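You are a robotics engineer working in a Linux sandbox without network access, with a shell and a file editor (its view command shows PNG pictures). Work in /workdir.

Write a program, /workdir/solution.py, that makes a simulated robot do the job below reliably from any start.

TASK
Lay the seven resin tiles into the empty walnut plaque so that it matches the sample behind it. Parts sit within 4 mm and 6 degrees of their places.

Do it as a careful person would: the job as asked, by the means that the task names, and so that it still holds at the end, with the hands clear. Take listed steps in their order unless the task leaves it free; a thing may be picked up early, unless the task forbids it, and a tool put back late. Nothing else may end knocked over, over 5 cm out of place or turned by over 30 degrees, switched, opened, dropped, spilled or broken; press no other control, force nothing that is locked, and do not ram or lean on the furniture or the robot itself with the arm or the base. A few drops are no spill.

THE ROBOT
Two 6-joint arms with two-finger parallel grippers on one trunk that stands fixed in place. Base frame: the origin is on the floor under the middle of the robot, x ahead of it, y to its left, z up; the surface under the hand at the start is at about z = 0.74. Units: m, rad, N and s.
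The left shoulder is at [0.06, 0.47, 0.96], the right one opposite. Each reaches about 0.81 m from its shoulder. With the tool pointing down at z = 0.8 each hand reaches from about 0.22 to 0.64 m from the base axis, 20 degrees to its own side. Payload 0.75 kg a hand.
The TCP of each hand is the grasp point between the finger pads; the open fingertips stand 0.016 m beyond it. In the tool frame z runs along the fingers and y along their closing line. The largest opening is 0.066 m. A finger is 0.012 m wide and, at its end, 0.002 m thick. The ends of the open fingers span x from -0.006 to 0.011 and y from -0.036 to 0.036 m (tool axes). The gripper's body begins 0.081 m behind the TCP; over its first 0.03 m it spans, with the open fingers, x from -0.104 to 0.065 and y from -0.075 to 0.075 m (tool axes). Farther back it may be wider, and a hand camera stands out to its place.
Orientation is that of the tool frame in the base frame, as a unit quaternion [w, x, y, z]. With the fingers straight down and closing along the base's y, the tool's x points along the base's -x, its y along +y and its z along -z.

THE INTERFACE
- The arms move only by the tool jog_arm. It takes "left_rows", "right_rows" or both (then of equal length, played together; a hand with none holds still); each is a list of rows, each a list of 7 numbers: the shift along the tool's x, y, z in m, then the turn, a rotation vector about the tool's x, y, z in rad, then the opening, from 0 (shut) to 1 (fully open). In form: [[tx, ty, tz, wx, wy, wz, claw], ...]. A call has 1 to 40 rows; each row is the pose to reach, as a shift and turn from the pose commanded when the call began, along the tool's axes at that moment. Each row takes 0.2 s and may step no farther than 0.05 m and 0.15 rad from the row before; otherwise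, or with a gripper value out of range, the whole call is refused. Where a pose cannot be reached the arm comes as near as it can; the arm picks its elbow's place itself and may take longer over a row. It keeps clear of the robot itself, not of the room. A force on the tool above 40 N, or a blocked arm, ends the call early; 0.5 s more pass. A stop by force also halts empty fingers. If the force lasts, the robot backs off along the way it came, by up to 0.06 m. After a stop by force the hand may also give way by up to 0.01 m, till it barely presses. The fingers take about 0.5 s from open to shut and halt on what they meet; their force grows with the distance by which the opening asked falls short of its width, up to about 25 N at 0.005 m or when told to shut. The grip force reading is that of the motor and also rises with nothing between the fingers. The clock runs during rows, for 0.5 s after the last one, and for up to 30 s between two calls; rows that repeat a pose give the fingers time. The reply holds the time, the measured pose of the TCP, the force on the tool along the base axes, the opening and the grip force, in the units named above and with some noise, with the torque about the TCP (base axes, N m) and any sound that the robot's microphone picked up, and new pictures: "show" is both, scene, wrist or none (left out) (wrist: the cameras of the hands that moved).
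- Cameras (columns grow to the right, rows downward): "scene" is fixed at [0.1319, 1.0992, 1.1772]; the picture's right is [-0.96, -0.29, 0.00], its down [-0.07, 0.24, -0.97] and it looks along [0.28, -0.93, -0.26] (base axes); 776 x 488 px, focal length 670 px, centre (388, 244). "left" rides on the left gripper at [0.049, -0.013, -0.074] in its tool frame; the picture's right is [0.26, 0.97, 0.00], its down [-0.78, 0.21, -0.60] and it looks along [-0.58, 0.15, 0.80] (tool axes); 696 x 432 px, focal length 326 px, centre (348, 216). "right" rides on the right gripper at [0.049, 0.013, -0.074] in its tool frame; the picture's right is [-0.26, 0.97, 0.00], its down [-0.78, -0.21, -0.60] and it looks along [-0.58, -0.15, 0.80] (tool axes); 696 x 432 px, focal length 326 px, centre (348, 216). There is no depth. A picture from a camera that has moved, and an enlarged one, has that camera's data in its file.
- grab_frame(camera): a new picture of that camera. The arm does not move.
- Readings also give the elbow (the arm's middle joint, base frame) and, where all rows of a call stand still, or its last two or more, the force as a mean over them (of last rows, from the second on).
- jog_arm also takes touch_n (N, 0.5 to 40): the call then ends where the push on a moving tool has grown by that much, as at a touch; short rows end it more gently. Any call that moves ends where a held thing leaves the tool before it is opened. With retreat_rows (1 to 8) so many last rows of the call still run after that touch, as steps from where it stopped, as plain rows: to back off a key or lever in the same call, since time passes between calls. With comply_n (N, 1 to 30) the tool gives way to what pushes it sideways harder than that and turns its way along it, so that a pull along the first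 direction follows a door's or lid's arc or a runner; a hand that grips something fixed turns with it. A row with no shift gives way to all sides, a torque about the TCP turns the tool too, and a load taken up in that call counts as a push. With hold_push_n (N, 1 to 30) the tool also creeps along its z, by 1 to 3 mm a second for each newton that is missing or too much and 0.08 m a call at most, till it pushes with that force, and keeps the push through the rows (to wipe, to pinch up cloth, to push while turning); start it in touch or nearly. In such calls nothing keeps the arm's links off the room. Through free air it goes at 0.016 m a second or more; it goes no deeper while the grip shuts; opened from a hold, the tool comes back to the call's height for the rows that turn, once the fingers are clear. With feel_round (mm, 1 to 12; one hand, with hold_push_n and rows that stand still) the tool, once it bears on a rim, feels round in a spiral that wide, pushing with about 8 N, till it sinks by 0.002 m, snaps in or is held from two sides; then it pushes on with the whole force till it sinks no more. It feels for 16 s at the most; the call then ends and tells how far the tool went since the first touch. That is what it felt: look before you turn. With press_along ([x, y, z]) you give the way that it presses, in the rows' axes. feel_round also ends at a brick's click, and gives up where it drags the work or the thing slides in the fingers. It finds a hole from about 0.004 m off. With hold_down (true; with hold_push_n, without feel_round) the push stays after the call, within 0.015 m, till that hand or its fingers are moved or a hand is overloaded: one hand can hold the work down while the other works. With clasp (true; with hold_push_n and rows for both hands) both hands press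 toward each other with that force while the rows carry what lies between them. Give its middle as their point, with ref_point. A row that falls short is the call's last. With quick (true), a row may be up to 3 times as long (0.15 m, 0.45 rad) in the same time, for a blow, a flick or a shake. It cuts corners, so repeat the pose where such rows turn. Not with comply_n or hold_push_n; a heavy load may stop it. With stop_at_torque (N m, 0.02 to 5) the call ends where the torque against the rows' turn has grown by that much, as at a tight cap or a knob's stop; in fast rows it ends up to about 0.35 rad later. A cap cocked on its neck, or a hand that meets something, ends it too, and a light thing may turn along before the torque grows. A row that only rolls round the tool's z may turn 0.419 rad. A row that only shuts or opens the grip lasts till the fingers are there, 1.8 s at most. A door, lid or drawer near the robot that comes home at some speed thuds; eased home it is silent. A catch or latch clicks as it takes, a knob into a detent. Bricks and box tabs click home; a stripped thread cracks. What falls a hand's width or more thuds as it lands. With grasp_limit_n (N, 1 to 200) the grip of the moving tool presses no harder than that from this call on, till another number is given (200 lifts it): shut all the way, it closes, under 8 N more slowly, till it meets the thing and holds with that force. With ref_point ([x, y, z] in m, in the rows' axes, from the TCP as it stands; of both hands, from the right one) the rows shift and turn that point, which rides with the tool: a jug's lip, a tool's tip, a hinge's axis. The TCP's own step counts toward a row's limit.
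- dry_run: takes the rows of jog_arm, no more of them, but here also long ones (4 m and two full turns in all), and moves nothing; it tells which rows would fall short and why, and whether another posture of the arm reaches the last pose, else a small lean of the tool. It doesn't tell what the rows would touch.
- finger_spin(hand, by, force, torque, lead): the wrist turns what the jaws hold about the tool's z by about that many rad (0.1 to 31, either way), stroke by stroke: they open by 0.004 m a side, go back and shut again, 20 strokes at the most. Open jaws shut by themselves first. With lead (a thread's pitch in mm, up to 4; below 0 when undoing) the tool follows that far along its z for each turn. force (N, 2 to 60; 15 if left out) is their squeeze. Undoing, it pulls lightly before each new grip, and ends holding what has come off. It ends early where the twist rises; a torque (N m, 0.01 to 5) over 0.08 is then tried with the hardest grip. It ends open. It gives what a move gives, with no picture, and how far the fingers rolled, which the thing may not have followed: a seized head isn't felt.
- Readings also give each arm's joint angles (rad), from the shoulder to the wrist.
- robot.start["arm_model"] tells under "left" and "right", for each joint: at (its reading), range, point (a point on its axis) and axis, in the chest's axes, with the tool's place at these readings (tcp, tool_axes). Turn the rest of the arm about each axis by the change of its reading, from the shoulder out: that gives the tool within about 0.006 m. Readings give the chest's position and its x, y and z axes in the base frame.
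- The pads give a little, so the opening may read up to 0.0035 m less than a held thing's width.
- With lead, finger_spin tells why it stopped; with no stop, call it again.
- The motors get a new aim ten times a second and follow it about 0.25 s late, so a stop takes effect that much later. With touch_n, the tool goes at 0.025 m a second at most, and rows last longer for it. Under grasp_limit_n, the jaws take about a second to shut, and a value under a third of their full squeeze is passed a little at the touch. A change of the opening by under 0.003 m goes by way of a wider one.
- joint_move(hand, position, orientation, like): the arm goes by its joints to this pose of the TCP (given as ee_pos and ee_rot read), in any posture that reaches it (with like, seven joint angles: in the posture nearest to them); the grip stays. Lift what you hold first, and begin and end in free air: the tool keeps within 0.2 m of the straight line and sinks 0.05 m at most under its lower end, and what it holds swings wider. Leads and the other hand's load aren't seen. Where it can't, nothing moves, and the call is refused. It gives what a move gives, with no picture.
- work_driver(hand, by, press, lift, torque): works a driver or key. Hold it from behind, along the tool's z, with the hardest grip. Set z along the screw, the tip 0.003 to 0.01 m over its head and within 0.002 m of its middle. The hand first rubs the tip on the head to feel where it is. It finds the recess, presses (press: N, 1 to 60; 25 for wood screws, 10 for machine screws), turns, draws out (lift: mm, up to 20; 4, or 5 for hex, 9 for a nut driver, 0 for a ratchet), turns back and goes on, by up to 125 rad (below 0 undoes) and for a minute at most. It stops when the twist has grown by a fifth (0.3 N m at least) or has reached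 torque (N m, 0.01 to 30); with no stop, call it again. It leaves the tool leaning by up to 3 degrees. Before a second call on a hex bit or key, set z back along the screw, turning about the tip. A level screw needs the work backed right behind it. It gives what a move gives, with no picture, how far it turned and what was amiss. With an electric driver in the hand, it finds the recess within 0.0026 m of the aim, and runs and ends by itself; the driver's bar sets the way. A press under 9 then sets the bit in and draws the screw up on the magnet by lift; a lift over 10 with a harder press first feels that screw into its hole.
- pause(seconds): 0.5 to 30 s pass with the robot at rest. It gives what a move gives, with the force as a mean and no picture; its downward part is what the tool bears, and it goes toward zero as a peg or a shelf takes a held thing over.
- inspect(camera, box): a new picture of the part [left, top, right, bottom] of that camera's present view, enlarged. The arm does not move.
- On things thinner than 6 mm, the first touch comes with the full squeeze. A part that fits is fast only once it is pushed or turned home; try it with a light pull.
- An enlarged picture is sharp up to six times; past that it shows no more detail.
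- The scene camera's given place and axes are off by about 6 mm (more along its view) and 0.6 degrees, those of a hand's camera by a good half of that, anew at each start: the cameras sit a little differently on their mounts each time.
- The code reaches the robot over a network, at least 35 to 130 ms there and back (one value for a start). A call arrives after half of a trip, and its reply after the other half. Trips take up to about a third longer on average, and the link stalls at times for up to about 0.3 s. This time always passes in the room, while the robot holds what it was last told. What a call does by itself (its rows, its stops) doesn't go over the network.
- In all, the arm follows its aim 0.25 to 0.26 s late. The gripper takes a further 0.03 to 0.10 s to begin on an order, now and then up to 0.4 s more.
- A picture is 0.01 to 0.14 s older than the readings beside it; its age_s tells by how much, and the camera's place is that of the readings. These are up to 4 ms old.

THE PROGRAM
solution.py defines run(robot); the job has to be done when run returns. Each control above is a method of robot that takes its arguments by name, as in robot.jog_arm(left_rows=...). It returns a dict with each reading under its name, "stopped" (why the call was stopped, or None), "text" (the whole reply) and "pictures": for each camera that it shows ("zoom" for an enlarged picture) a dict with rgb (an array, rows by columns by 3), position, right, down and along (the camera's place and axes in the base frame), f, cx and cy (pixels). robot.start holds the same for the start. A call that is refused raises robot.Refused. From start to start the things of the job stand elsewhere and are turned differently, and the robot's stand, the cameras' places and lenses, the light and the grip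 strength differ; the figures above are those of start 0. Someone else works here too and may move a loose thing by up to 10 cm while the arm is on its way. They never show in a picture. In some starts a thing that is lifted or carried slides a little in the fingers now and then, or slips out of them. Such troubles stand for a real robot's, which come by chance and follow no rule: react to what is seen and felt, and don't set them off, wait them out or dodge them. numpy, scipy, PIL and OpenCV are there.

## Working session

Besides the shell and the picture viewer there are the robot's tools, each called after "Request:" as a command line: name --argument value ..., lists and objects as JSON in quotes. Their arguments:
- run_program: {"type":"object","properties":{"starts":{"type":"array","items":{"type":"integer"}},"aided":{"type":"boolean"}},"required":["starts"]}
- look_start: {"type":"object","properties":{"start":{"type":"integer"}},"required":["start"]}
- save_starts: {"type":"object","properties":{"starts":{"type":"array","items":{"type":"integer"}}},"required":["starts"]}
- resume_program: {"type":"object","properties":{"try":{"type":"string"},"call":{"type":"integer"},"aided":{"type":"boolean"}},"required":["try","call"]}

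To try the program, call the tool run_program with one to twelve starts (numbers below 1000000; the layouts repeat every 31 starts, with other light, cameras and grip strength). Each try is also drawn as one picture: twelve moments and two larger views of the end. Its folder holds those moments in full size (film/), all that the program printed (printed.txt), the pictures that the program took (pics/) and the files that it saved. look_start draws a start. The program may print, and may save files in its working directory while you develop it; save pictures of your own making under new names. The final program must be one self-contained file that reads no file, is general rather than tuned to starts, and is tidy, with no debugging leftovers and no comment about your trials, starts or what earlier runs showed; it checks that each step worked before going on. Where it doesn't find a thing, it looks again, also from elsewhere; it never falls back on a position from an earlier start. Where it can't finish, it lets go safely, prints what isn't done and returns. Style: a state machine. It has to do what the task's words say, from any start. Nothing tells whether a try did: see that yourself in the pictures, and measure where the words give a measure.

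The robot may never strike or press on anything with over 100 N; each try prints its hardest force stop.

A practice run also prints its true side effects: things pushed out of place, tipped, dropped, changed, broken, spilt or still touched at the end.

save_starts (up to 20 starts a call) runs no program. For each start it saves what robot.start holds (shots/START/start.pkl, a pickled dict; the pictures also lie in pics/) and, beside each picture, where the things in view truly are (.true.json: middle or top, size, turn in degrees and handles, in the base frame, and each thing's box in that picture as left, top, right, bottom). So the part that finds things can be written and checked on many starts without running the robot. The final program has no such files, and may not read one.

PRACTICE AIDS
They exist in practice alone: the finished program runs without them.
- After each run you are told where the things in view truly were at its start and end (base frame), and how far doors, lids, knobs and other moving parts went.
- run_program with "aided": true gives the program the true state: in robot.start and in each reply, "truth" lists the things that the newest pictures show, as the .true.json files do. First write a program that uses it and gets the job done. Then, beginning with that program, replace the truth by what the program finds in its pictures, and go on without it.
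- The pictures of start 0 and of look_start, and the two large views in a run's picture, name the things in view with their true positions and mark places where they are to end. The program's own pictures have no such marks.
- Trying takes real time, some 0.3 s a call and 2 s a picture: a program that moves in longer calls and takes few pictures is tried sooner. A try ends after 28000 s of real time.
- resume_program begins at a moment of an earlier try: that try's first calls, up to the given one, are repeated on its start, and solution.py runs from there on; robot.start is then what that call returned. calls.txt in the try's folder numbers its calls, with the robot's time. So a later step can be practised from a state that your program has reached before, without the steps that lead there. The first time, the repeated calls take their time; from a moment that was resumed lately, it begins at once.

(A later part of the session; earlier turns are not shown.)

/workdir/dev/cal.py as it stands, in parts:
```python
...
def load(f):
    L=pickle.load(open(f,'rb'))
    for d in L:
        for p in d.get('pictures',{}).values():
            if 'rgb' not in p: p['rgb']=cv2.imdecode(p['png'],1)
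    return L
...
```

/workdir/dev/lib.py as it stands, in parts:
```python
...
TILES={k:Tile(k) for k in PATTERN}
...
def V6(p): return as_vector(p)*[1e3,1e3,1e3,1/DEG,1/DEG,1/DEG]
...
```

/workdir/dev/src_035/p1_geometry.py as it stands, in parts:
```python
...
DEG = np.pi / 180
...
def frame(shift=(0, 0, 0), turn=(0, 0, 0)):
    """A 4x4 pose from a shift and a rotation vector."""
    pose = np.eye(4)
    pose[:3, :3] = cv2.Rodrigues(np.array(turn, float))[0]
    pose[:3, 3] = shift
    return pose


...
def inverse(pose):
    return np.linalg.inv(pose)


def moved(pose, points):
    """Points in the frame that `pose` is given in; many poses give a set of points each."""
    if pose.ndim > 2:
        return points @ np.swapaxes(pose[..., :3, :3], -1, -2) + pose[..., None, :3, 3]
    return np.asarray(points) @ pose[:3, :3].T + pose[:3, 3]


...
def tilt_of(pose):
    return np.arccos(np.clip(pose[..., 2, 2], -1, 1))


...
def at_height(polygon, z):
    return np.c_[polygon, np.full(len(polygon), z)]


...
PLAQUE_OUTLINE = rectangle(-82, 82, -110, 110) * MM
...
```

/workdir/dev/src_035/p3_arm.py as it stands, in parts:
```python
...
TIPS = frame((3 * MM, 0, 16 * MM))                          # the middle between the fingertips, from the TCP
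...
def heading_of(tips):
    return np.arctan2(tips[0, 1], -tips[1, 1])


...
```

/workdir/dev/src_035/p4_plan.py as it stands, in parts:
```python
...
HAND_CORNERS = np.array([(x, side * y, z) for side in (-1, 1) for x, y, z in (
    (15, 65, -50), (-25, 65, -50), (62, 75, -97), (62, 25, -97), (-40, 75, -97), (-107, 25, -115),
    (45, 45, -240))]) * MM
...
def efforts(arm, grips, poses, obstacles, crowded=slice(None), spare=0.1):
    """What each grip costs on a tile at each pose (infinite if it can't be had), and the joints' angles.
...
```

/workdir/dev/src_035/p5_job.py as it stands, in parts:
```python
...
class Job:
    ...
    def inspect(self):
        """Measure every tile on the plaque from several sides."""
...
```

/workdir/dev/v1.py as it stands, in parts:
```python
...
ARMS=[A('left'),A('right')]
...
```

```bash
cd /workdir; sed -n 290,560p src/p5_job.py; cat dev/lib.py dev/trace.py dev/rec.py
```

```text
        merits = {tile: 0 for tile in self.tiles if tile.lost and not self.hopeless(tile)}
        if not merits:
            return self.plan
        points = [tile.pose[:3, 3] for tile in merits if tile.pose is not None]
        for offsets in (((-0.02, 0.22), (0, 0.38)), ((-0.17, 0.06), (0, 0), (0.12, 0.26), (-0.15, 0.3), (0, 0.52))):
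            points += [moved(self.plaque, (x, side * y, 0)) for side in (self.arm.sign, -self.arm.sign)
                       for x, y in offsets]
        for tile in merits:
            tile.suspicion, tile.attempts = max(tile.suspicion, min(self.searches, 1)), tile.attempts + 1
        for turn, point in itertools.product(np.roll((0, 30, -30), self.searches) * DEG, points):
            self.use(self.nearest_arm(point))
            view = self.look_at(np.r_[point[:2], BOARD_Z], turn, 15 * DEG, 0.3)
            for tile in merits:
                match = self.locate(view, tile)
                if match and match.merit > merits[tile]:
                    tile.pose, tile.lost, merits[tile] = match.pose, False, match.merit
            if all(merits.values()):
                break
        self.searches += 1
        for tile in merits:
            tile.vain_searches += tile.lost
        return self.inspect if any(map(self.on_plaque, merits)) else self.plan

    # ------------------------------------------------------------ states: one pick and put

    def hopeless(self, tile):
        return tile.attempts >= MOST_ATTEMPTS or tile.vain_searches >= MOST_VAIN_SEARCHES

    def plan(self):
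        """Choose the next tile, the arm, the grip and where to put it; neighbours that crowd its place come first."""
        undone = [tile for tile in self.tiles if not self.in_place(tile) and not self.hopeless(tile)]
        waiting = [tile for tile in undone if not tile.lost]
        if not undone or self.mishaps >= MOST_MISHAPS:
            return self.finish
        if not waiting:
            return self.search
        for tile in self.top_down(waiting):
            goal, room = self.entry(tile)
            gaps = {other: tile.gaps(self.place_of(tile, WALL_GAP), other) for other in self.neighbours(tile)}
            crowding = [other for other in gaps if gaps[other] < 0.8 * MM and other.nudges < 2]
            direct = room > 1.2 * MM or not crowding or tile.seated
            if not direct and not self.on_plaque(tile):
                tile = min(crowding, key=gaps.get)
                goal, direct, tile.nudges = self.place_of(tile), True, tile.nudges + 1
            stops, obstacles = self.stops(tile), self.surroundings(tile)
            leg = (best_leg(self.arms, tile, goal, stops, obstacles, direct)
                   or righting_leg(self.arms, tile, stops, obstacles)
                   or fetching_leg(self.arms, tile, stops, obstacles))
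            if leg:
                self.tile, self.leg, tile.attempts = tile, leg, tile.attempts + 1
                return self.approach
            if tile not in waiting:
                return self.plan
        # No grip reaches these tiles as they were seen, so they are looked at again from another side.
        self.lose(waiting)
        return self.search

    def approach(self):
        """Hover over the tile and measure it from close by."""
        tile = self.tile
        self.use(self.leg.arm)
        self.travel(backed_off(tile.pose @ self.leg.grip.pose, 45 * MM))
        view = self.look()
        if self.on_plaque(tile):
            match = fit([view], tile.shape, tile.pose, spread(0.7, 0.3, 0.2, 0.7), self.surroundings(tile))
            tile.pose = match.pose
            return self.grasp if match.merit > 0.25 else self.failed(self.inspect)
        match = self.locate(view, tile)
        if not match:
            tile.lost = True
            return self.failed(self.search)
        change, tile.pose = as_vector(inverse(tile.pose) @ match.pose), match.pose
        if np.linalg.norm(change[:3]) > 9 * MM or np.linalg.norm(change[3:]) > 5 * DEG:
            return self.failed(self.plan, 0.2)
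        return self.grasp

    def grasp(self):
        """Lower the fingers around the block, shut them, and check the width."""
        arm, tile, grip = self.arm, self.tile, self.leg.grip
        goal = tile.pose @ grip.pose
        arm.opening = min(grip.width + grip.slack + (8 if self.on_plaque(tile) else 13) * MM, FULL_GAP)
        arm.move(backed_off(goal, 15 * MM), step=10 * MM)
        arm.settle(backed_off(goal, 14 * MM), 2 * MM, 3 * MM, 2)
        arm.move(goal, step=4 * MM, free=False)
        arm.settle(goal, 1.5 * MM, 1.3 * MM, 3)
        if np.linalg.norm((arm.tips - goal)[:3, 3]) > 3.5 * MM:
            return self.failed(self.withdraw)
        self.leg.source, self.held = tile.pose, inverse(arm.tips) @ tile.pose
        self.held[1, 3] = inverse(grip.pose)[1, 3]
        arm.grip(0)
        if not -4 * MM < arm.gap - grip.width < 4 * MM + grip.slack:
            return self.failed(self.release)
        if grip.skew:
            # The width tells how far the fingers have turned the tile square with them.
            turn = grip.skew * np.clip(1 - (arm.gap - grip.width) / grip.slack, 0, 1)
            self.held = frame(turn=turn * arm.tips[2, :3]) @ self.held
        miss = as_vector(inverse(self.place_of(tile)) @ tile.pose)
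        if tile.seated and self.leg.final and np.linalg.norm(miss[:3]) < 10 * MM and abs(miss[5]) < 10 * DEG:
            return self.slide
        return self.lift

    def lift(self):
        """Raise the tile a little, and put it back unless it shows in the fingers."""
        self.tile.seated = False
        start = self.arm.tips
        self.arm.move(raised(start, 22 * MM), step=6 * MM, look=True)
        if not self.has_grip():
            return self.recover
        if self.watch_grip(self.look()):
            self.tile.suspicion = int(self.leg.righting)
            return self.carry
        self.arm.move(start, step=6 * MM, free=False)
        return self.failed(self.release)

    def carry(self):
        """Take the tile over its target, and see how it sits in the fingers now."""
        self.travel(self.holding_at(raised(self.leg.target, 28 * MM)))
        if not self.has_grip():
            return self.recover
        self.watch_grip(self.look())
        return self.insert if self.leg.final else self.tip_over if self.leg.righting else self.put_down

    def tip_over(self):
        """Set the tile on an edge, leaning well over, and let it sink down face up."""
        arm, goal = self.arm, self.leg.target @ self.leg.grip.pose
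        arm.move(raised(goal, 6 * MM), step=5 * MM)
        arm.move(goal, step=2 * MM, free=False)
        arm.grip(arm.gap + 24 * MM)
        self.tile.pose, self.tile.lost, self.held = levelled(self.leg.target, self.ground(goal[:3, 3])), True, None
        arm.move(backed_off(goal, 50 * MM), step=5 * MM, free=False)
        arm.opening = FULL_GAP
        return self.search

    def put_down(self):
        """Lower the tile till the table stops it."""
        for height in (8, 0, -3, -6, -9):
            goal = self.holding_at(raised(self.leg.target, height * MM))
            self.arm.move(goal, step=6 * MM, free=height > 0)
            if height <= 0 and self.arm.tips[2, 3] - goal[2, 3] > 2.5 * MM:
                break
        return self.release

    def insert(self):
        """Line the tile up just above the rim and lower it; if it catches, feel around with a light push."""
        arm = self.arm
        entry, room = self.entry(self.tile)
        arm.move(self.holding_at(raised(entry, 13 * MM)), step=5 * MM, look=True)
        self.watch_grip(self.look())
        arm.move(self.holding_at(raised(entry, 8.5 * MM)), step=3 * MM)
        arm.settle(self.holding_at(raised(entry, 8 * MM)), max(0.4 * room, 0.8 * MM), 2 * MM, 3)
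        arm.move(self.holding_at(raised(entry, 1 * MM)), step=2 * MM, free=False)
        # Once the foot is below the rim, a wide circle would only press on its neighbours.
        for enough, radius, height in ((2.6, 0, 0), (2.6, 2, 0), (4.2, 3.5, 0), (4.8, 5, -0.5), (4.8, 0, -1)):
            if self.height_over_seat() < enough * MM:
                return self.slide
            miss = complex(*(entry - arm.tips @ self.held)[:2, 3]) / MM
            radii = [min(abs(miss), 3)] if radius == 0 else [*radius * np.exp(2j * np.pi * np.arange(9) / 8), 0]
            path = [shifted(entry, MM * np.array([spot.real, spot.imag, height]))
                    for spot in np.exp(1j * np.angle(miss)) * np.array(radii)]
            arm.move(*map(self.holding_at, path), step=2 * MM, free=False, look=True)
            self.watch_grip(arm.view())
        for other in self.neighbours(self.tile):
            other.nudges = 0
        return self.failed(self.release)

    def slide(self):
        """Ease the tile along the floor against the pocket's walls, which leaves the most room for the next ones."""
        arm, tile = self.arm, self.tile
        if len(self.neighbours(tile)) == len(self.tiles) - 1:
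            goal = push = self.place_of(tile)
        else:
            goal, push = self.place_of(tile, WALL_GAP), self.place_of(tile, WALL_GAP + 2.5 * MM)
        for _ in range(3):
            arm.move(self.holding_at(raised(push, -1.5 * MM)), step=2 * MM, free=False)
            miss = (goal - arm.tips @ self.held)[:3, 3] * (1, 1, 0)
            if np.linalg.norm(miss) < 1.2 * MM and self.height_over_seat() < 2 * MM:
                break
            push = shifted(push, np.clip(miss, -2 * MM, 2 * MM))
        return self.release

    def release(self):
        """Let go without pressing, and with the fingers just clear of the tile."""
        self.arm.relax()
        self.tile.pose, self.held = self.arm.tips @ self.held, None
        self.arm.grip(self.arm.gap + 8 * MM)
        for arm in self.arms if self.leg.final else ():
            arm.loosen(self.plaque, spread(0.5, 0, 0, 0.2))
        return self.withdraw

    def withdraw(self):
        """Draw the fingers out along their own line, and see where the tile has been left."""
        arm, tile, start = self.arm, self.tile, self.arm.tips
        arm.move(*(backed_off(start, distance * MM) for distance in (0.5, 1.2, 2.5, 18)), step=2.5 * MM, free=False)
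        arm.opening = FULL_GAP
        arm.move(backed_off(start, 60 * MM), step=10 * MM, look=True)
        if self.on_plaque(tile):
            return self.inspect
        match = self.locate(self.look(), tile)
        if not match:
            tile.lost = True
            return self.search
        tile.pose = match.pose
        return self.plan

    def inspect(self):
        """Measure every tile on the plaque from several sides."""
        known = [tile for tile in self.tiles if not tile.lost]
        views = [self.look()]
        for turn in sorted((20 * DEG, -25 * DEG), key=lambda turn: turn * self.arm.sign * self.arm.joints[5]):
            self.look_at(self.plaque[:3, 3], turn, 15 * DEG, 0.29)
            views.append(self.look(moved(self.plaque, at_height(1.05 * PLAQUE_OUTLINE, 0))))
        matches = [fit([view], PLAQUE, self.plaque, spread(1, 0.5, 0.25, 0.3), self.other_tiles(), starts=100)
                   for view in views]
        if max(match.merit for match in matches) < 0.6:
            self.lose(known)
            return self.find_plaque
        for view, match in zip(views, matches):
            view.pose = self.plaque @ inverse(match.pose) @ view.pose
        for tile in self.top_down(filter(self.on_plaque, self.tiles)):
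            if not self.covered(tile):
                self.measure(views, tile)
        return self.search if any(tile.lost for tile in known) else self.plan

    # ------------------------------------------------------------ states: trouble and the end

    def failed(self, state, blame=1.0):
        """Go on with that state, and rather take another grip next time."""
        self.tile.distrust(self.leg.grip, blame)
        self.tile.suspicion *= 1 + blame
        return state

    def lose(self, tiles):
        """Stop trusting where these tiles were seen."""
        for tile in tiles:
            tile.lost, tile.seated, tile.attempts = True, False, tile.attempts + 4

    def recover(self):
        """After a move that ended early or lost the tile: rise clear, and see what the hand still holds."""
        arm = self.arm
        if self.held is not None and not self.has_grip():
            self.tile.pose, self.held = levelled(arm.tips @ self.held, self.ground(arm.tips[:3, 3])), None
            self.tile.lost, self.tile.seated = True, False
        arm.move(raised(arm.tips, max(TRAVEL_Z + 20 * MM - arm.tips[2, 3], 10 * MM)), step=10 * MM, free=False)
        arm.reset(arm.tcp @ TIPS)
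        if self.held is not None:
            self.leg.setbacks += 1
            return self.failed(self.carry if self.leg.setbacks < 3 and self.mishaps < MOST_MISHAPS else self.put_back)
        arm.opening = FULL_GAP
        if self.mishaps >= MOST_MISHAPS:
            return self.finish
        state = self.search if any(tile.lost for tile in self.tiles) else self.inspect
        return self.failed(state) if self.leg else state if self.ready else self.prepare

    def put_back(self):
        """Return the held tile to where it was picked up."""
        self.leg.target, self.leg.final = self.leg.source, False
        return self.carry

    def give_up(self, reason):
        print(f"Stopping: {reason}.")
        return self.finish

    def finish(self):
        """Take the hands clear."""
        self.travel(self.park_pose(), look=False)


def run(robot):
    Job(robot).run()
import os
os.environ['OMP_NUM_THREADS']=os.environ['OPENBLAS_NUM_THREADS']='1'
if os.path.exists('/tmp/a.png'): os.remove('/tmp/a.png')
import glob as _g
for _f in sorted(_g.glob(os.environ.get('SRC','/workdir/src')+'/p*.py')): exec(compile(open(_f).read(),_f,'exec'))
from io_ import *
np.set_printoptions(linewidth=200,suppress=True,precision=2)
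def draw(v,items,k=2,img=None,others=()):
    im=cv2.resize(np.where(v.free[...,None]>0,v.rgb,v.rgb//2+np.uint8([0,0,70])),None,fx=k,fy=k,interpolation=cv2.INTER_CUBIC) if img is None else img
    for j,(sh,po) in enumerate(items):
        seen,side=v.visible_edges(sh,po,[o for i,o in enumerate(items) if i!=j]+list(others))
        for e,s in zip(v.project(moved(po,sh.edges[seen])),side):
            e=e.mean(0)+(e-e.mean(0))*.5
            a,b=np.round(((e+.5)*k-.5)*16).astype(int); cv2.line(im,tuple(a),tuple(b),(255,0,0) if s else (0,255,255),1,cv2.LINE_AA,4)
    return im
TILES={k:Tile(k) for k in PATTERN}
def getview(d):
    w=d['view'];p=d['pictures'].get('zoom') or d['pictures'][w['side']]
    v=View(p,w['cam'],w['grey']);v.mask_fingers(w['tips'],w['gap']);return v
def truth_at(L,i,k):
    for d in L[i::-1]:
        for t in d.get('truth',[]):
            if t['name'].startswith(k): return t
def true_rel(L,i,k):
    "pose of a tile in the plaque frame (flat), tilt"
    t=truth_at(L,i,k);c=truth_at(L,len(L)-1,'empty')['centre'];f=TILES[k].corners
    return flat(t['centre'][0]-c[0],t['centre'][1]-c[1],t['centre'][2]-.009-RIM_Z,(t['yaw']+90)*DEG)@flat(*-(f.max(0)+f.min(0))/2),t['tilt']
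def V6(p): return as_vector(p)*[1e3,1e3,1e3,1/DEG,1/DEG,1/DEG]
SEAT_DEPTH=RIM_Z-SEAT_Z


def _V(p):
    v = as_vector(p)
    return ' '.join(f'{x:.1f}' for x in np.r_[v[:3] * 1e3, v[3:] / DEG])


def _trace(name):
    f = getattr(Job, name)

    def g(self):
        _REC.log[-1].setdefault('job', []).append(dict(state=name, plaque=self.plaque, side=self.arm.side, tile=self.tile and self.tile.name, held=self.held,
            tiles={t.name: (t.pose, t.lost, t.seated) for t in self.tiles}))
        n = len(_REC.log)
        r = f(self)
        t, L = self.tile, self.leg
        s = f'#{n}-{len(_REC.log) - 1} {max(d.get("time_s", 0) for d in _REC.log[-3:]):.0f}s {name}>{r and r.__name__}'
        if name == 'plan' and r.__name__ in ('approach', 'drag'):
            s += f' == {t.name} {L.arm.side} {"FINAL" if L.final else "RIGHT" if L.righting else "stop"} c{L.cost:.1f} h{heading_of(L.grip.pose) / DEG:.0f} l{np.arcsin(L.grip.pose[2, 0]) / DEG:.0f} w{L.grip.width * 1e3:.1f} room {self.entry(t)[1] * 1e3:.1f} seated {t.seated}'
        if name in ('approach', 'drag'): s += f' at {_V(t.pose)} tilt {tilt_of(t.pose) / DEG:.0f}'
        if name in ('grasp', 'lift', 'carry') and self.held is not None: s += f' gap {self.arm.gap * 1e3:.1f} held {_V(L.grip.pose @ self.held)}'
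        if name in ('insert', 'put_down') and self.held is not None: s += f' rel {_V(inverse(L.target) @ self.arm.tips @ self.held)}'
        if name in ('slide',): s += f' off {_V(inverse(self.place_of(t)) @ self.arm.tips @ self.held)}'
        if name == 'inspect':
            for u in self.tiles:
                if self.on_plaque(u) and not u.lost:
                    v = _V(inverse(self.place_of(u)) @ u.pose).split()
                    s += f' {u.name[:2]}({",".join(v[:2] + v[5:]) if u.seated else "UP " + ",".join(v)})'
        if name == 'search': s += ' lost ' + str([u.name for u in self.tiles if u.lost]) + (f' {t.name} at {_V(t.pose)} tilt {tilt_of(t.pose) / DEG:.0f}' if t else '')
        print(s)
        return r
    g.__name__ = name
    setattr(Job, name, g)


for _n in 'prepare find_plaque read_sample search plan drag approach grasp lift carry tip_over put_down insert slide release withdraw inspect recover put_back finish'.split():
    if hasattr(Job, _n): _trace(_n)
_look = Job.look


def _look2(self, *a, **k):
    v = _look(self, *a, **k)
    _REC.log[-1]['view'] = dict(side=self.arm.side, cam=v.pose, tips=self.arm.tips, gap=self.arm.gap, grey=v.grey, plaque=self.plaque, tile=self.tile and self.tile.name,
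                                held=self.held, tiles={t.name: (t.pose, t.lost, t.seated) for t in self.tiles})
    return v


Job.look = _look2


import pickle as _pickle


class _Recorder:
    def __init__(self, robot):
        self._robot, self.start, self.Refused, self.log = robot, robot.start, robot.Refused, []
        self._keep('start', {}, robot.start)

    def _keep(self, name, args, reply):
        d = {k: v for k, v in reply.items() if k != 'pictures'}
        d['pictures'] = {c: {k: v for k, v in p.items() if k != 'rgb'} for c, p in reply.get('pictures', {}).items()}
        d['call'], d['args'] = name, args
        self.log.append(d)

    def __getattr__(self, name):
        def call(**args):
            try:
                reply = getattr(self._robot, name)(**args)
            except self.Refused as e:
                self._keep(name, args, {'refused': str(e)})
                raise
            self._keep(name, args, reply)
            return reply
        return call


_run = run


def run(robot):
    rec = _Recorder(robot)
    global _REC
    _REC = rec
    import contextlib, traceback
    try:
        with open('out.txt', 'w') as f, contextlib.redirect_stdout(f):
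            _run(rec)
    finally:
        print(''.join(l for l in open('out.txt') if not l.startswith(('#', 'A move')))[-500:])
        _pickle.dump(rec.log, open('rec.pkl', 'wb'))
```

```bash
cd /workdir; grep -n "withdraw\|plan>" runs/036_start362/out.txt | cut -c1-200 | head -60; echo; grep -n "grasp>withdraw" -B3 -A2 runs/036_start21/out.txt | cut -c1-200; cat dev/io_.py; cat dev/v1.py
```

```text
5:#31-30 97s plan>approach == blue right stop c8.2 h69 l-12 w43.9 room 4.1 seated False
11:#41-42 128s release>withdraw
12:#43-44 134s withdraw>plan
13:#45-44 134s plan>approach == blue left FINAL c3.4 h-180 l-6 w43.4 room 4.1 seated False
20:#61-62 175s release>withdraw
21:#63-64 181s withdraw>inspect
23:#69-68 186s plan>approach == orange left FINAL c6.8 h-74 l30 w50.3 room 4.1 seated False
30:#88-89 238s release>withdraw
31:#90-91 243s withdraw>inspect
33:#97-96 253s plan>approach == teal right stop c7.5 h-180 l-6 w43.4 room 3.0 seated False
39:#111-112 288s release>withdraw
40:#113-114 294s withdraw>plan
41:#115-114 294s plan>approach == teal left FINAL c3.7 h0 l18 w43.4 room 3.0 seated False
48:#132-133 336s release>withdraw
49:#134-135 343s withdraw>inspect
51:#141-140 352s plan>approach == green left stop c9.3 h-168 l6 w43.2 room 2.4 seated False
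57:#151-152 379s release>withdraw
58:#153-154 384s withdraw>plan
59:#155-154 384s plan>approach == green right FINAL c5.7 h12 l36 w43.2 room 2.4 seated False
66:#173-174 434s release>withdraw
67:#175-176 440s withdraw>inspect
69:#182-181 449s plan>approach == pink left FINAL c4.9 h-62 l18 w34.7 room 1.5 seated False
76:#198-199 487s release>withdraw
77:#200-201 493s withdraw>inspect
79:#207-206 503s plan>approach == purple right stop c10.4 h62 l-6 w26.4 room 1.7 seated False
85:#220-221 537s release>withdraw
86:#222-223 543s withdraw>plan
87:#224-223 543s plan>approach == purple left stop c9.4 h-118 l-0 w26.4 room 1.7 seated False
93:#237-238 575s release>withdraw
94:#239-240 580s withdraw>plan
95:#241-240 580s plan>approach == purple left FINAL c6.1 h0 l39 w37.2 room 1.7 seated False
97:#243-248 599s grasp>withdraw
98:#249-250 605s withdraw>plan
99:#251-250 605s plan>approach == purple left FINAL c8.1 h0 l39 w37.2 room 1.7 seated False
101:#252-256 618s grasp>withdraw
102:#257-258 624s withdraw>plan
103:#259-258 624s plan>approach == purple left FINAL c10.1 h0 l39 w37.2 room 1.7 seated False
105:#260-265 638s grasp>withdraw
106:#266-267 644s withdraw>plan
107:#268-267 644s plan>approach == purple left FINAL c12.1 h0 l39 w37.2 room 1.7 seated False
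109:#269-275 660s grasp>withdraw
110:#276-277 666s withdraw>plan
111:#278-277 666s plan>approach == purple left FINAL c14.1 h0 l39 w37.2 room 1.7 seated False
113:#279-283 680s grasp>withdraw
114:#284-285 686s withdraw>plan
115:#286-285 686s plan>approach == purple left FINAL c16.1 h0 l39 w37.2 room 1.7 seated False
117:#287-291 698s grasp>withdraw
118:#292-293 704s withdraw>plan
119:#294-293 704s plan>approach == purple left stop c18.1 h62 l6 w26.4 room 1.7 seated False
125:#308-309 737s release>withdraw
126:#310-311 743s withdraw>plan
127:#312-311 743s plan>approach == purple right FINAL c14.8 h-118 l-48 w26.4 room 1.7 seated False
134:#335-336 804s release>withdraw
135:#337-338 809s withdraw>inspect
137:#343-342 816s plan>approach == blue left FINAL c3.0 h0 l6 w43.4 room 1.5 seated True
141:#352-353 842s release>withdraw
142:#354-355 848s withdraw>inspect
144:#361-360 857s plan>approach == white left FINAL c3.4 h-62 l18 w32.2 room 1.7 seated False
151:#377-378 895s release>withdraw
152:#379-380 901s withdraw>inspect

40-#109-110 280s withdraw>plan
41-#111-110 280s plan>approach == teal left FINAL c3.7 h0 l18 w43.4 room 3.0 seated False
42-#111-114 291s approach>grasp at 322.1 53.1 740.4 -0.1 -0.1 75.6 tilt 0
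43:#115-119 300s grasp>withdraw
44-#120-121 305s withdraw>plan
45-#122-121 305s plan>approach == teal left FINAL c3.7 h0 l18 w43.4 room 3.0 seated False
--
101-#252-252 592s search>plan lost [] purple at 317.7 192.8 739.1 0.0 0.2 149.1 tilt 0
102-#253-252 592s plan>approach == purple left FINAL c8.1 h0 l39 w37.2 room 1.6 seated False
103-#253-253 596s approach>grasp at 316.4 195.2 739.1 0.2 -0.1 150.1 tilt 0
104:#254-259 610s grasp>withdraw
105-#260-261 616s withdraw>plan
106-#262-261 616s plan>approach == purple left FINAL c10.1 h0 l39 w37.2 room 1.6 seated False
107-#262-262 623s approach>grasp at 316.4 194.7 739.0 -0.1 -0.0 149.9 tilt 0
108:#263-267 635s grasp>withdraw
109-#268-269 641s withdraw>plan
110-#270-269 641s plan>approach == purple left FINAL c12.1 h0 l39 w37.2 room 1.6 seated False
import pickle,cv2,glob,numpy as np,os
class Pic(dict):
    def __missing__(s,k):
        if k=='rgb': return np.ascontiguousarray(cv2.imread(s['file'])[...,::-1])
        raise KeyError(k)
def rec(run):
    run=run if run.startswith('/') else '/workdir/runs/'+run
    L=pickle.load(open(run+'/rec.pkl','rb'))
    F={c:iter(sorted(glob.glob(f'{run}/pics/*_{c}.png'),key=lambda f:int(os.path.basename(f).split('_')[0]))) for c in ('left','right','scene','zoom')}
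    for i,d in enumerate(L):
        d['i']=i
        for c in list(d['pictures']): d['pictures'][c]=Pic(d['pictures'][c],file=next(F[c],None))
    return L
def mont(ims,out='/tmp/a.png',n=2):
    ims=list(ims)
    while len(ims)%n: ims.append(ims[0]*0)
    cv2.imwrite(out,np.vstack([np.hstack(ims[i:i+n]) for i in range(0,len(ims),n)])[...,::-1])
from lib import *
class A(Arm):
    def __init__(s,side):
        s.side=side;s.sign=1 if side=='left' else -1;s.shoulder=np.array([.06,.47*s.sign,.96]);s.errors=np.zeros(24)
ARMS=[A('left'),A('right')]
if __name__=='__main__':
    plaque=flat(.532,-.01,RIM_Z)
    t=TILES['orange'];f=t.corners
    t.pose=flat(.67,.044,BOARD_Z,92*DEG)@flat(*-(f.max(0)+f.min(0))/2)
    for arm in ARMS:
      for g in t.grips:
        tips=t.pose@g.pose
        j,r=arm.solve(arm.nominal(tips))
        c0=efforts(arm,[g],t.pose[None],[])[0][0,0]
        c1=efforts(arm,[g],t.pose[None],[(PLAQUE,plaque)])[0][0,0]
        c2=efforts(arm,[g],t.pose[None],[(EASEL,plaque)])[0][0,0]
        if r<.63: print(arm.side,'head %.0f lean %.0f w %.1f reach %.3f'%(heading_of(tips)/DEG,np.arcsin(g.pose[2,0])/DEG,g.width*1e3,r),j,'%.1f %.1f %.1f'%(c0,c1,c2))
```

```bash
cd /workdir; grep -c "grasp>withdraw" runs/0[23]*/out.txt | grep -v ":0"; ls runs/036_start362 runs/036_start362/film
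```

```text
runs/021_start13/out.txt:3
runs/021_start8/out.txt:5
runs/023_start157/out.txt:1
runs/023_start170/out.txt:1
runs/023_start181/out.txt:17
runs/026_start331/out.txt:1
runs/033_start3/out.txt:1
runs/034_start22/out.txt:1
runs/036_start21/out.txt:3
runs/036_start362/out.txt:6
runs/036_start362:
calls.txt
film
film.png
out.txt
pics
printed.txt
rec.pkl
solution.py

runs/036_start362/film:
00_0s.png
01_40s.png
02_67s.png
03_112s.png
04_161s.png
05_224s.png
06_280s.png
07_395s.png
08_553s.png
09_723s.png
10_804s.png
11_917s.png
```

```bash
cd /workdir/dev; cat > g1.py <<'E'
from v1 import *
import sys
L=rec(sys.argv[1]); a,b=int(sys.argv[2]),int(sys.argv[3]); name=sys.argv[4]
for d in L[a:b+1]:
    print(d['i'],d['call'],np.array(d['left_ee_pos'])*1e3,d['left_ft_force'],d['left_joint angles'],d['left_finger_gap'],d.get('stopped'))
    for j in d.get('job',[]): print('   job',j['state'],V6(j['tiles'][name][0]))
    if 'view' in d: print('   tips',V6(d['view']['tips']), d['pictures'].get('left',{}).get('file'))
    for t in d.get('truth',[]):
        if t['name'].startswith(name): print('   truth',t['centre'],t['yaw'],t['tilt'])
print(L[b-2]['text'])
E
python g1.py 036_start362 239 251 purple; python g1.py 036_start21 113 121 teal
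```

```text
239 jog_arm [346.8 187.1 787.8] [-0.3, -1.4, -5.4] [0.773, 0.494, 0.0, 1.847, 0.01, 0.84, -1.899] 0.0339 None
   truth [0.354, 0.178, 0.749] 58.0 0
240 jog_arm [346.8 189.3 829.1] [-0.2, -0.9, -5.7] [0.771, 0.403, 0.0, 1.827, 0.005, 0.951, -1.894] 0.0659 None
   job plan [317.14 193.73 739.02  -0.07   0.02 149.64]
   job approach [317.14 193.73 739.02  -0.07   0.02 149.64]
   tips [319.52 201.92 811.86 172.94  49.18  -1.  ] /workdir/runs/036_start362/pics/284_left.png
   truth [0.354, 0.178, 0.749] 58.0 0
241 jog_arm [367.  167.9 831.3] [-8.7, 9.3, 1.3] [0.852, 0.766, 0.0, 1.25, -0.161, 1.611, -0.33] 0.0659 None
   truth [0.354, 0.178, 0.749] 58.0 0
242 jog_arm [376.2 164.  802.3] [-9.6, 8.4, 3.1] [0.731, 1.052, 0.0, 0.878, 0.087, 1.93, 0.12] 0.0659 None
   job grasp [316.38 195.33 739.09   0.17  -0.01 150.55]
   tips [ 334.05  183.2   785.57  -37.86 -136.46  -13.32] /workdir/runs/036_start362/pics/287_left.png
   truth [0.354, 0.178, 0.749] 58.0 0
243 jog_arm [363.1 172.8 778.9] [12.5, -11.2, -6.5] [0.73, 1.025, 0.0, 1.018, 0.101, 1.815, 0.129] 0.0499 None
   truth [0.354, 0.178, 0.749] 58.0 0
244 jog_arm [362.4 173.3 778.1] [13.6, -11.2, -6.4] [0.73, 1.014, 0.0, 1.037, 0.103, 1.796, 0.129] 0.0499 None
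   truth [0.354, 0.178, 0.749] 58.0 0
245 jog_arm [357.1 176.4 773.2] [8.4, -8.1, -1.4] [0.731, 0.99, 0.0, 1.1, 0.101, 1.744, 0.127] 0.0499 None
   truth [0.354, 0.178, 0.749] 58.0 0
246 jog_arm [357.2 176.7 773.1] [-0.2, 1.1, 9.5] [0.731, 0.99, 0.0, 1.1, 0.099, 1.744, 0.127] 0.0499 None
   truth [0.354, 0.178, 0.749] 58.0 0
247 jog_arm [356.9 176.9 774. ] [-5.4, 5.7, 14.5] [0.731, 0.993, 0.0, 1.093, 0.099, 1.754, 0.129] 0.0499 None
   truth [0.354, 0.178, 0.749] 58.0 0
248 jog_arm [357.3 176.4 773.1] [1.7, 0.5, 17.9] [0.733, 0.993, 0.0, 1.094, 0.099, 1.749, 0.129] 0.0499 None
   job withdraw [316.38 195.33 739.09   0.17  -0.01 150.55]
   truth [0.354, 0.178, 0.749] 58.0 0
249 jog_arm [361.5 173.3 778.1] [-12.5, 11.2, 4.7] [0.733, 1.026, 0.0, 1.019, 0.099, 1.819, 0.136] 0.0499 None
   truth [0.354, 0.178, 0.749] 58.0 0
250 jog_arm [384.1 160.9 807.1] [-5.8, 6.0, 2.1] [0.719, 1.094, 0.0, 0.78, 0.105, 1.997, 0.148] 0.066 None
   job plan [316.59 195.06 739.21  -0.37   0.46 149.58]
   job approach [316.59 195.06 739.21  -0.37   0.46 149.58]
   tips [ 341.79  179.91  790.8   -35.42 -136.3   -12.77] /workdir/runs/036_start362/pics/295_left.png
   truth [0.354, 0.178, 0.749] 58.0 0
251 jog_arm [373.7 167.5 793.7] [-1.1, 1.6, 3.6] [0.73, 1.063, 0.0, 0.894, 0.087, 1.92, 0.124] 0.066 None
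   job grasp [316.23 195.23 739.05  -0.05   0.12 149.72]
   tips [ 331.11  186.65  777.19  -37.1  -135.78  -13.85] /workdir/runs/036_start362/pics/296_left.png
   truth [0.354, 0.178, 0.749] 58.0 0
time_s: 602.0
left_ee_pos: [0.3615, 0.1733, 0.7781]
left_ee_rot: [-0.341, 0.269, 0.895, 0.104]
left_ft_force: [-12.5, 11.2, 4.7]
left_torque: [-0.24, -0.37, -0.06]
left_finger_gap: 0.0499
left_grasp_force: 0.1
left_joint angles: [0.733, 1.026, 0.0, 1.019, 0.099, 1.819, 0.136]
left_elbow: [0.2748, 0.275, 1.0615]
right_ee_pos: [0.3171, -0.4264, 0.9794]
right_ee_rot: [-0.207, 0.013, 0.976, 0.069]
right_ft_force: [2.1, 0.0, -0.6]
right_torque: [-0.05, 0.0, -0.02]
right_finger_gap: 0.066
right_grasp_force: 0.0
right_joint angles: [0.047, -0.014, 0.0, 1.927, 0.159, 1.641, 0.051]
right_elbow: [0.1138, -0.4651, 1.2619]
left joints allow a turn about the tool's z of: [3.142, -2.793]
chest position: [-0.0001, 0.0, 0.9599]
chest axes: [[1.0, 0.0, 0.0001], [0.0, 1.0, 0.0], [-0.0001, 0.0, 1.0]]
113 jog_arm [342.3  68.2 849. ] [-8.1, 12.9, 0.4] [1.035, 0.824, 0.0, 1.031, -0.192, 1.592, -0.611] 0.0658 None
   truth [0.344, 0.035, 0.749] -16.0 0
114 jog_arm [339.7  26.4 809. ] [-8.4, 15.0, 2.0] [1.091, 0.998, 0.0, 0.826, -0.218, 1.588, -0.768] 0.0658 None
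   job grasp [322.05  53.06 740.4   -0.12  -0.1   75.57]
   tips [ 315.53   42.66  790.41 -132.27 -102.59  -20.29] /workdir/runs/036_start21/pics/146_left.png
   truth [0.344, 0.035, 0.749] -16.0 0
115 jog_arm [346.   33.2 781.2] [-1.9, 0.5, 2.7] [1.079, 1.03, 0.0, 0.864, -0.232, 1.522, -0.766] 0.0566 None
   truth [0.344, 0.035, 0.749] -16.0 0
116 jog_arm [347.4  34.3 772.4] [6.7, -12.4, -3.0] [1.075, 1.028, 0.0, 0.894, -0.232, 1.478, -0.761] 0.0566 None
   truth [0.344, 0.035, 0.749] -16.0 0
117 jog_arm [347.1  34.9 771.2] [7.3, -10.8, -2.2] [1.075, 1.028, 0.0, 0.901, -0.234, 1.471, -0.757] 0.0566 None
   truth [0.344, 0.035, 0.749] -16.0 0
118 jog_arm [345.6  37.7 769.2] [-0.8, 3.5, -0.6] [1.077, 1.028, 0.0, 0.911, -0.236, 1.475, -0.754] 0.0566 None
   truth [0.344, 0.035, 0.749] -16.0 0
119 jog_arm [347.7  33.4 772.4] [-7.2, 12.8, 1.1] [1.077, 1.028, 0.0, 0.895, -0.236, 1.475, -0.757] 0.0566 None
   job withdraw [322.05  53.06 740.4   -0.12  -0.1   75.57]
   truth [0.344, 0.035, 0.749] -16.0 0
120 jog_arm [345.3  31.  785.7] [1.5, -1.7, -5.2] [1.084, 1.023, 0.0, 0.86, -0.236, 1.525, -0.759] 0.0566 None
   truth [0.344, 0.035, 0.749] -16.0 0
121 jog_arm [340.3  19.3 821.2] [-4.7, 10.9, -1.2] [1.101, 1.023, 0.0, 0.74, -0.232, 1.653, -0.771] 0.0657 None
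   job plan [322.26  53.03 739.94  -0.21  -0.09  75.45]
   job approach [322.26  53.03 739.94  -0.21  -0.09  75.45]
   tips [ 316.73   35.46  802.48 -132.29 -102.38  -21.59] /workdir/runs/036_start21/pics/154_left.png
   truth [0.344, 0.035, 0.749] -16.0 0
time_s: 299.7
left_ee_pos: [0.3477, 0.0334, 0.7724]
left_ee_rot: [-0.107, 0.798, 0.578, 0.133]
left_ft_force: [-7.2, 12.8, 1.1]
left_torque: [-0.04, -0.16, 0.07]
left_finger_gap: 0.0566
left_grasp_force: 0.1
left_joint angles: [1.077, 1.028, 0.0, 0.895, -0.236, 1.475, -0.757]
left_elbow: [0.1971, 0.2185, 1.0611]
right_ee_pos: [0.3202, -0.4252, 0.9776]
right_ee_rot: [-0.207, 0.013, 0.976, 0.064]
right_ft_force: [2.2, 0.1, -2.2]
right_torque: [0.0, -0.12, -0.14]
right_finger_gap: 0.0658
right_grasp_force: 0.1
right_joint angles: [0.054, -0.003, 0.0, 1.92, 0.154, 1.635, 0.059]
right_elbow: [0.1158, -0.4644, 1.2601]
left joints allow a turn about the tool's z of: [2.269, -3.665]
chest position: [0.0, -0.0, 0.96]
chest axes: [[1.0, 0.0, 0.0], [0.0, 1.0, 0.0], [0.0, 0.0, 1.0]]
```

```bash
cd /workdir; sed -n 244,252p runs/036_start362/calls.txt | cut -c1-120; cat > solution.py <<'E'
def run(robot):
    r = robot.grab_frame(camera="scene")
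    robot.inspect(camera="scene", box=[250, 230, 480, 400])
    robot.grab_frame(camera="left")
    robot.grab_frame(camera="right")
E
```

```text
244 591.4 s jog_arm
245 593.6 s jog_arm
246 595.4 s jog_arm
247 597.0 s jog_arm
248 598.6 s jog_arm
249 602.0 s jog_arm
250 604.6 s jog_arm
251 607.7 s jog_arm
252 610.6 s jog_arm
```

Request:
resume_program --try "036_start362" --call 248

```text
start 362: the program ran to its end; ended at 599 s after 4 calls; force stops 0; side effects: inlay blue is still touched; picture: runs/037_start362/film.png
truly, at the start (base frame, m): green inlay tile middle [0.458, 0.239, 0.758], turned -60.0 degrees; pink inlay tile middle [0.486, 0.339, 0.758], turned -165.0 degrees; orange inlay tile middle [0.57, 0.243, 0.758], turned -25.0 degrees; white inlay tile middle [0.598, 0.333, 0.758], turned -50.0 degrees; teal inlay tile middle [0.468, -0.155, 0.758], turned -170.0 degrees; purple inlay tile middle [0.503, -0.27, 0.758], turned -40.0 degrees; blue inlay tile middle [0.593, -0.137, 0.758], turned 57.0 degrees; empty walnut plaque middle [0.532, 0.04, 0.758], turned -90.0 degrees
truly, at the end (base frame, m): green inlay tile middle [0.56, -0.014, 0.771], turned -90.0 degrees; white inlay tile middle [0.598, 0.332, 0.758], turned -50.0 degrees; teal inlay tile middle [0.554, 0.096, 0.771], turned -90.0 degrees; purple inlay tile middle [0.354, 0.178, 0.749], turned 58.0 degrees; blue inlay tile middle [0.508, 0.096, 0.771], turned -90.0 degrees; empty walnut plaque middle [0.532, 0.04, 0.758], turned -90.0 degrees; inlay work board middle [0.672, 0.04, 0.748], turned -90.0 degrees; finished sample middle [0.772, 0.04, 0.846], turned -90.0 degrees
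```

```bash
cd /workdir; cp dev/final_035.py solution.py; ls runs | tail -2; ls runs/037*/pics
```

```text
036_start362
037_start362
295_scene.json
295_scene.png
296_zoom.json
296_zoom.png
297_left.json
297_left.png
298_right.json
298_right.png
```

View /workdir/runs/037_start362/pics/296_zoom.png

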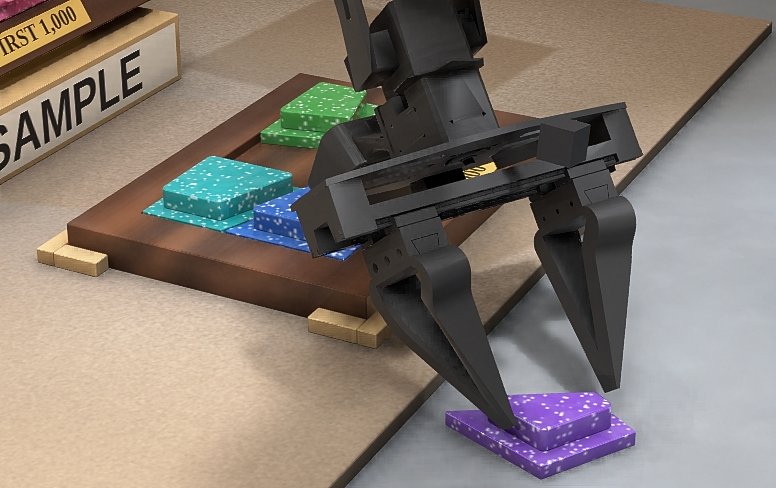

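View /workdir/runs/037_start362/pics/295_scene.png

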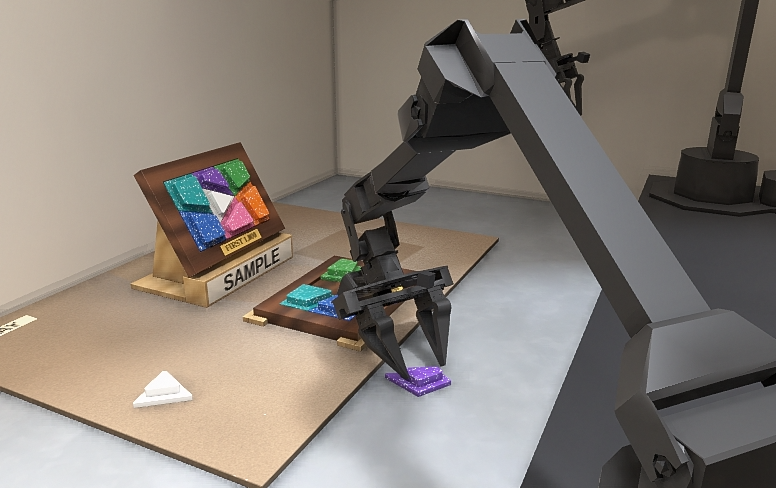

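```bash
cd /workdir/dev; cat > g2.py <<'E'
from v1 import *
L=rec('036_start362')
def tcp(d): return frame(d['left_ee_pos'],Rotation.from_quat(np.roll(d['left_ee_rot'],-1)).as_rotvec())
w=L[242]['view']
tips=w['tips']@inverse(tcp(L[242])@TIPS)@tcp(L[248])@TIPS
print('tips',V6(tips),'lean',tilt_of(tips)/DEG)
print(moved(tips,HAND_CORNERS)*1e3)
b=w['tiles']['blue'][0]
print('blue',V6(b)); top=TILES['blue'].hull[8:]
print(np.c_[moved(b,top),moved(inverse(tips)@b,top)]*1e3)
print('plaque',V6(w['plaque']));print(moved(inverse(tips)@w['plaque'],at_height(PLAQUE_OUTLINE,0))*1e3)
t=TILES['purple'];t.pose=L[242]['job'][-1]['tiles']['purple'][0]
g=[g for g in t.grips if abs(g.width-.0372)<2e-4 and abs(heading_of(g.pose))<.02][-1]
print('goal',V6(t.pose@g.pose)); print(moved(t.pose@g.pose,HAND_CORNERS)[[5,12]]*1e3)
print(g.cost,efforts(ARMS[0],[g],t.pose[None],[(TILES['blue'].shape,b)])[0])
E
python g2.py; grep -l "107" *.py | head
```

```text
tips [ 315.4   193.3   755.23  -36.49 -138.07  -12.34] lean 142.08378598050126
[[299.83 127.55 804.06]
 [327.24 111.93 779.48]
 [287.85 123.04 870.05]
 [312.51 166.53 869.92]
 [357.76  83.2  807.37]
 [437.99  95.1  780.27]
 [390.88  99.4  972.34]
 [363.96 240.63 803.73]
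 [391.38 225.01 779.15]
 [361.84 253.52 869.66]
 [337.18 210.03 869.79]
 [431.76 213.68 806.98]
 [462.66 138.6  780.14]
 [435.28 177.69 972.11]]
blue [477.25 115.9  761.87  -0.01  -0.     2.03]
[[ 459.31  136.98  778.36 -106.42   21.95 -112.29]
 [ 457.22  136.03  778.36 -105.36   20.09 -111.46]
 [ 456.42  133.88  778.36 -105.65   17.82 -111.68]
 [ 457.74   96.5   778.37 -121.15  -14.04 -123.66]
 [ 458.69   94.41  778.37 -122.62  -15.39 -124.8 ]
 [ 460.84   93.61  778.37 -124.41  -15.02 -126.19]
 [ 487.42   94.55  778.37 -142.26   -1.1  -140.14]
 [ 489.1    95.14  778.37 -143.18    0.25 -140.86]
 [ 490.15   96.59  778.37 -143.34    2.02 -140.99]
 [ 503.01  134.46  778.37 -137.36   41.31 -136.45]
 [ 502.57  137.22  778.37 -135.99   43.49 -135.39]
 [ 500.06  138.43  778.37 -133.79   43.31 -133.68]]
plaque [508.43  60.65 766.7    0.     0.     1.84]
[[-186.87  116.42 -160.48]
 [ -76.57   30.99  -74.28]
 [-167.28 -156.8  -144.32]
 [-277.58  -71.37 -230.52]]
goal [ 310.53  197.4   750.1   -36.02 -136.98  -12.77]
[[433.7   99.14 771.82]
 [458.29 142.68 771.8 ]]
1.3049616635386365 [[1.3]]
final_024.py
final_035.py
```

```bash
cd /workdir/dev; cat ed.py; python - <<'E'
import pickle
T=pickle.load(open('truths.pkl','rb'));print(type(T),len(T)); k=list(T)[0] if isinstance(T,dict) else 0; print(k,T[k])
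E
ls ../shots | tr '\n' ' '; nproc
```

```text
class F:
    def __init__(s,n):
        import glob
        s.n=glob.glob(f'/workdir/src/p{n}*.py')[0];s.p=open(s.n).read()
    def __enter__(s): return s
    def __exit__(s,t,*a):
        if t is None: open(s.n,'w').write(s.p)
    def r(s,a,b):
        assert s.p.count(a)==1,(s.p.count(a),a)
        s.p=s.p.replace(a,b)
    def cut(s,a,b,new):
        i=s.p.index(a);j=s.p.index(b,i+1) if b else len(s.p)
        s.p=s.p[:i]+new+s.p[j:]
<class 'dict'> 33
0 {'green inlay tile': {'name': 'green inlay tile', 'centre': [0.458, 0.189, 0.758], 'size': [0.061, 0.055, 0.018], 'yaw': -60.0, 'tilt': 0, 'foot_top_z': [0.749, 0.767], 'box': [368, 154, 426, 205]}, 'pink inlay tile': {'name': 'pink inlay tile', 'centre': [0.486, 0.289, 0.758], 'size': [0.069, 0.055, 0.018], 'yaw': -165.0, 'tilt': 0, 'foot_top_z': [0.749, 0.767], 'box': [445, 199, 455, 224]}, 'orange inlay tile': {'name': 'orange inlay tile', 'centre': [0.57, 0.193, 0.758], 'size': [0.049, 0.069, 0.018], 'yaw': -25.0, 'tilt': 0, 'foot_top_z': [0.749, 0.767], 'box': [340, 228, 394, 271]}, 'white inlay tile': {'name': 'white inlay tile', 'centre': [0.598, 0.283, 0.758], 'size': [0.059, 0.063, 0.018], 'yaw': -50.0, 'tilt': 0, 'foot_top_z': [0.749, 0.767], 'box': [404, 254, 449, 287]}, 'teal inlay tile': {'name': 'teal inlay tile', 'centre': [0.468, -0.205, 0.758], 'size': [0.057, 0.067, 0.018], 'yaw': -170.0, 'tilt': 0, 'foot_top_z': [0.749, 0.767], 'box': [0, 61, 58, 114]}, 'purple inlay tile': {'name': 'purple inlay tile', 'centre': [0.516, -0.368, 0.758], 'size': [0.059, 0.055, 0.018], 'yaw': -16.0, 'tilt': 0, 'foot_top_z': [0.749, 0.767]}, 'blue inlay tile': {'name': 'blue inlay tile', 'centre': [0.587, -0.219, 0.758], 'size': [0.057, 0.065, 0.018], 'yaw': -55.0, 'tilt':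 0, 'foot_top_z': [0.749, 0.767]}, 'empty walnut plaque': {'name': 'empty walnut plaque', 'centre': [0.532, -0.01, 0.758], 'size': [0.22, 0.164, 0.019], 'yaw': -90.0, 'tilt': 0, 'foot_top_z': [0.749, 0.768], 'box': [107, 101, 323, 263]}, 'inlay work board': {'name': 'inlay work board', 'centre': [0.672, -0.01, 0.748], 'size': [0.74, 0.53, 0.017], 'yaw': -90.0, 'tilt': 0, 'foot_top_z': [0.74, 0.757], 'box': [0, 21, 550, 388]}}
0 1 10 11 12 13 14 15 16 17 18 19 2 20 21 22 23 24 25 26 27 28 29 3 30 31 32 4 5 6 7 8 9 2
```

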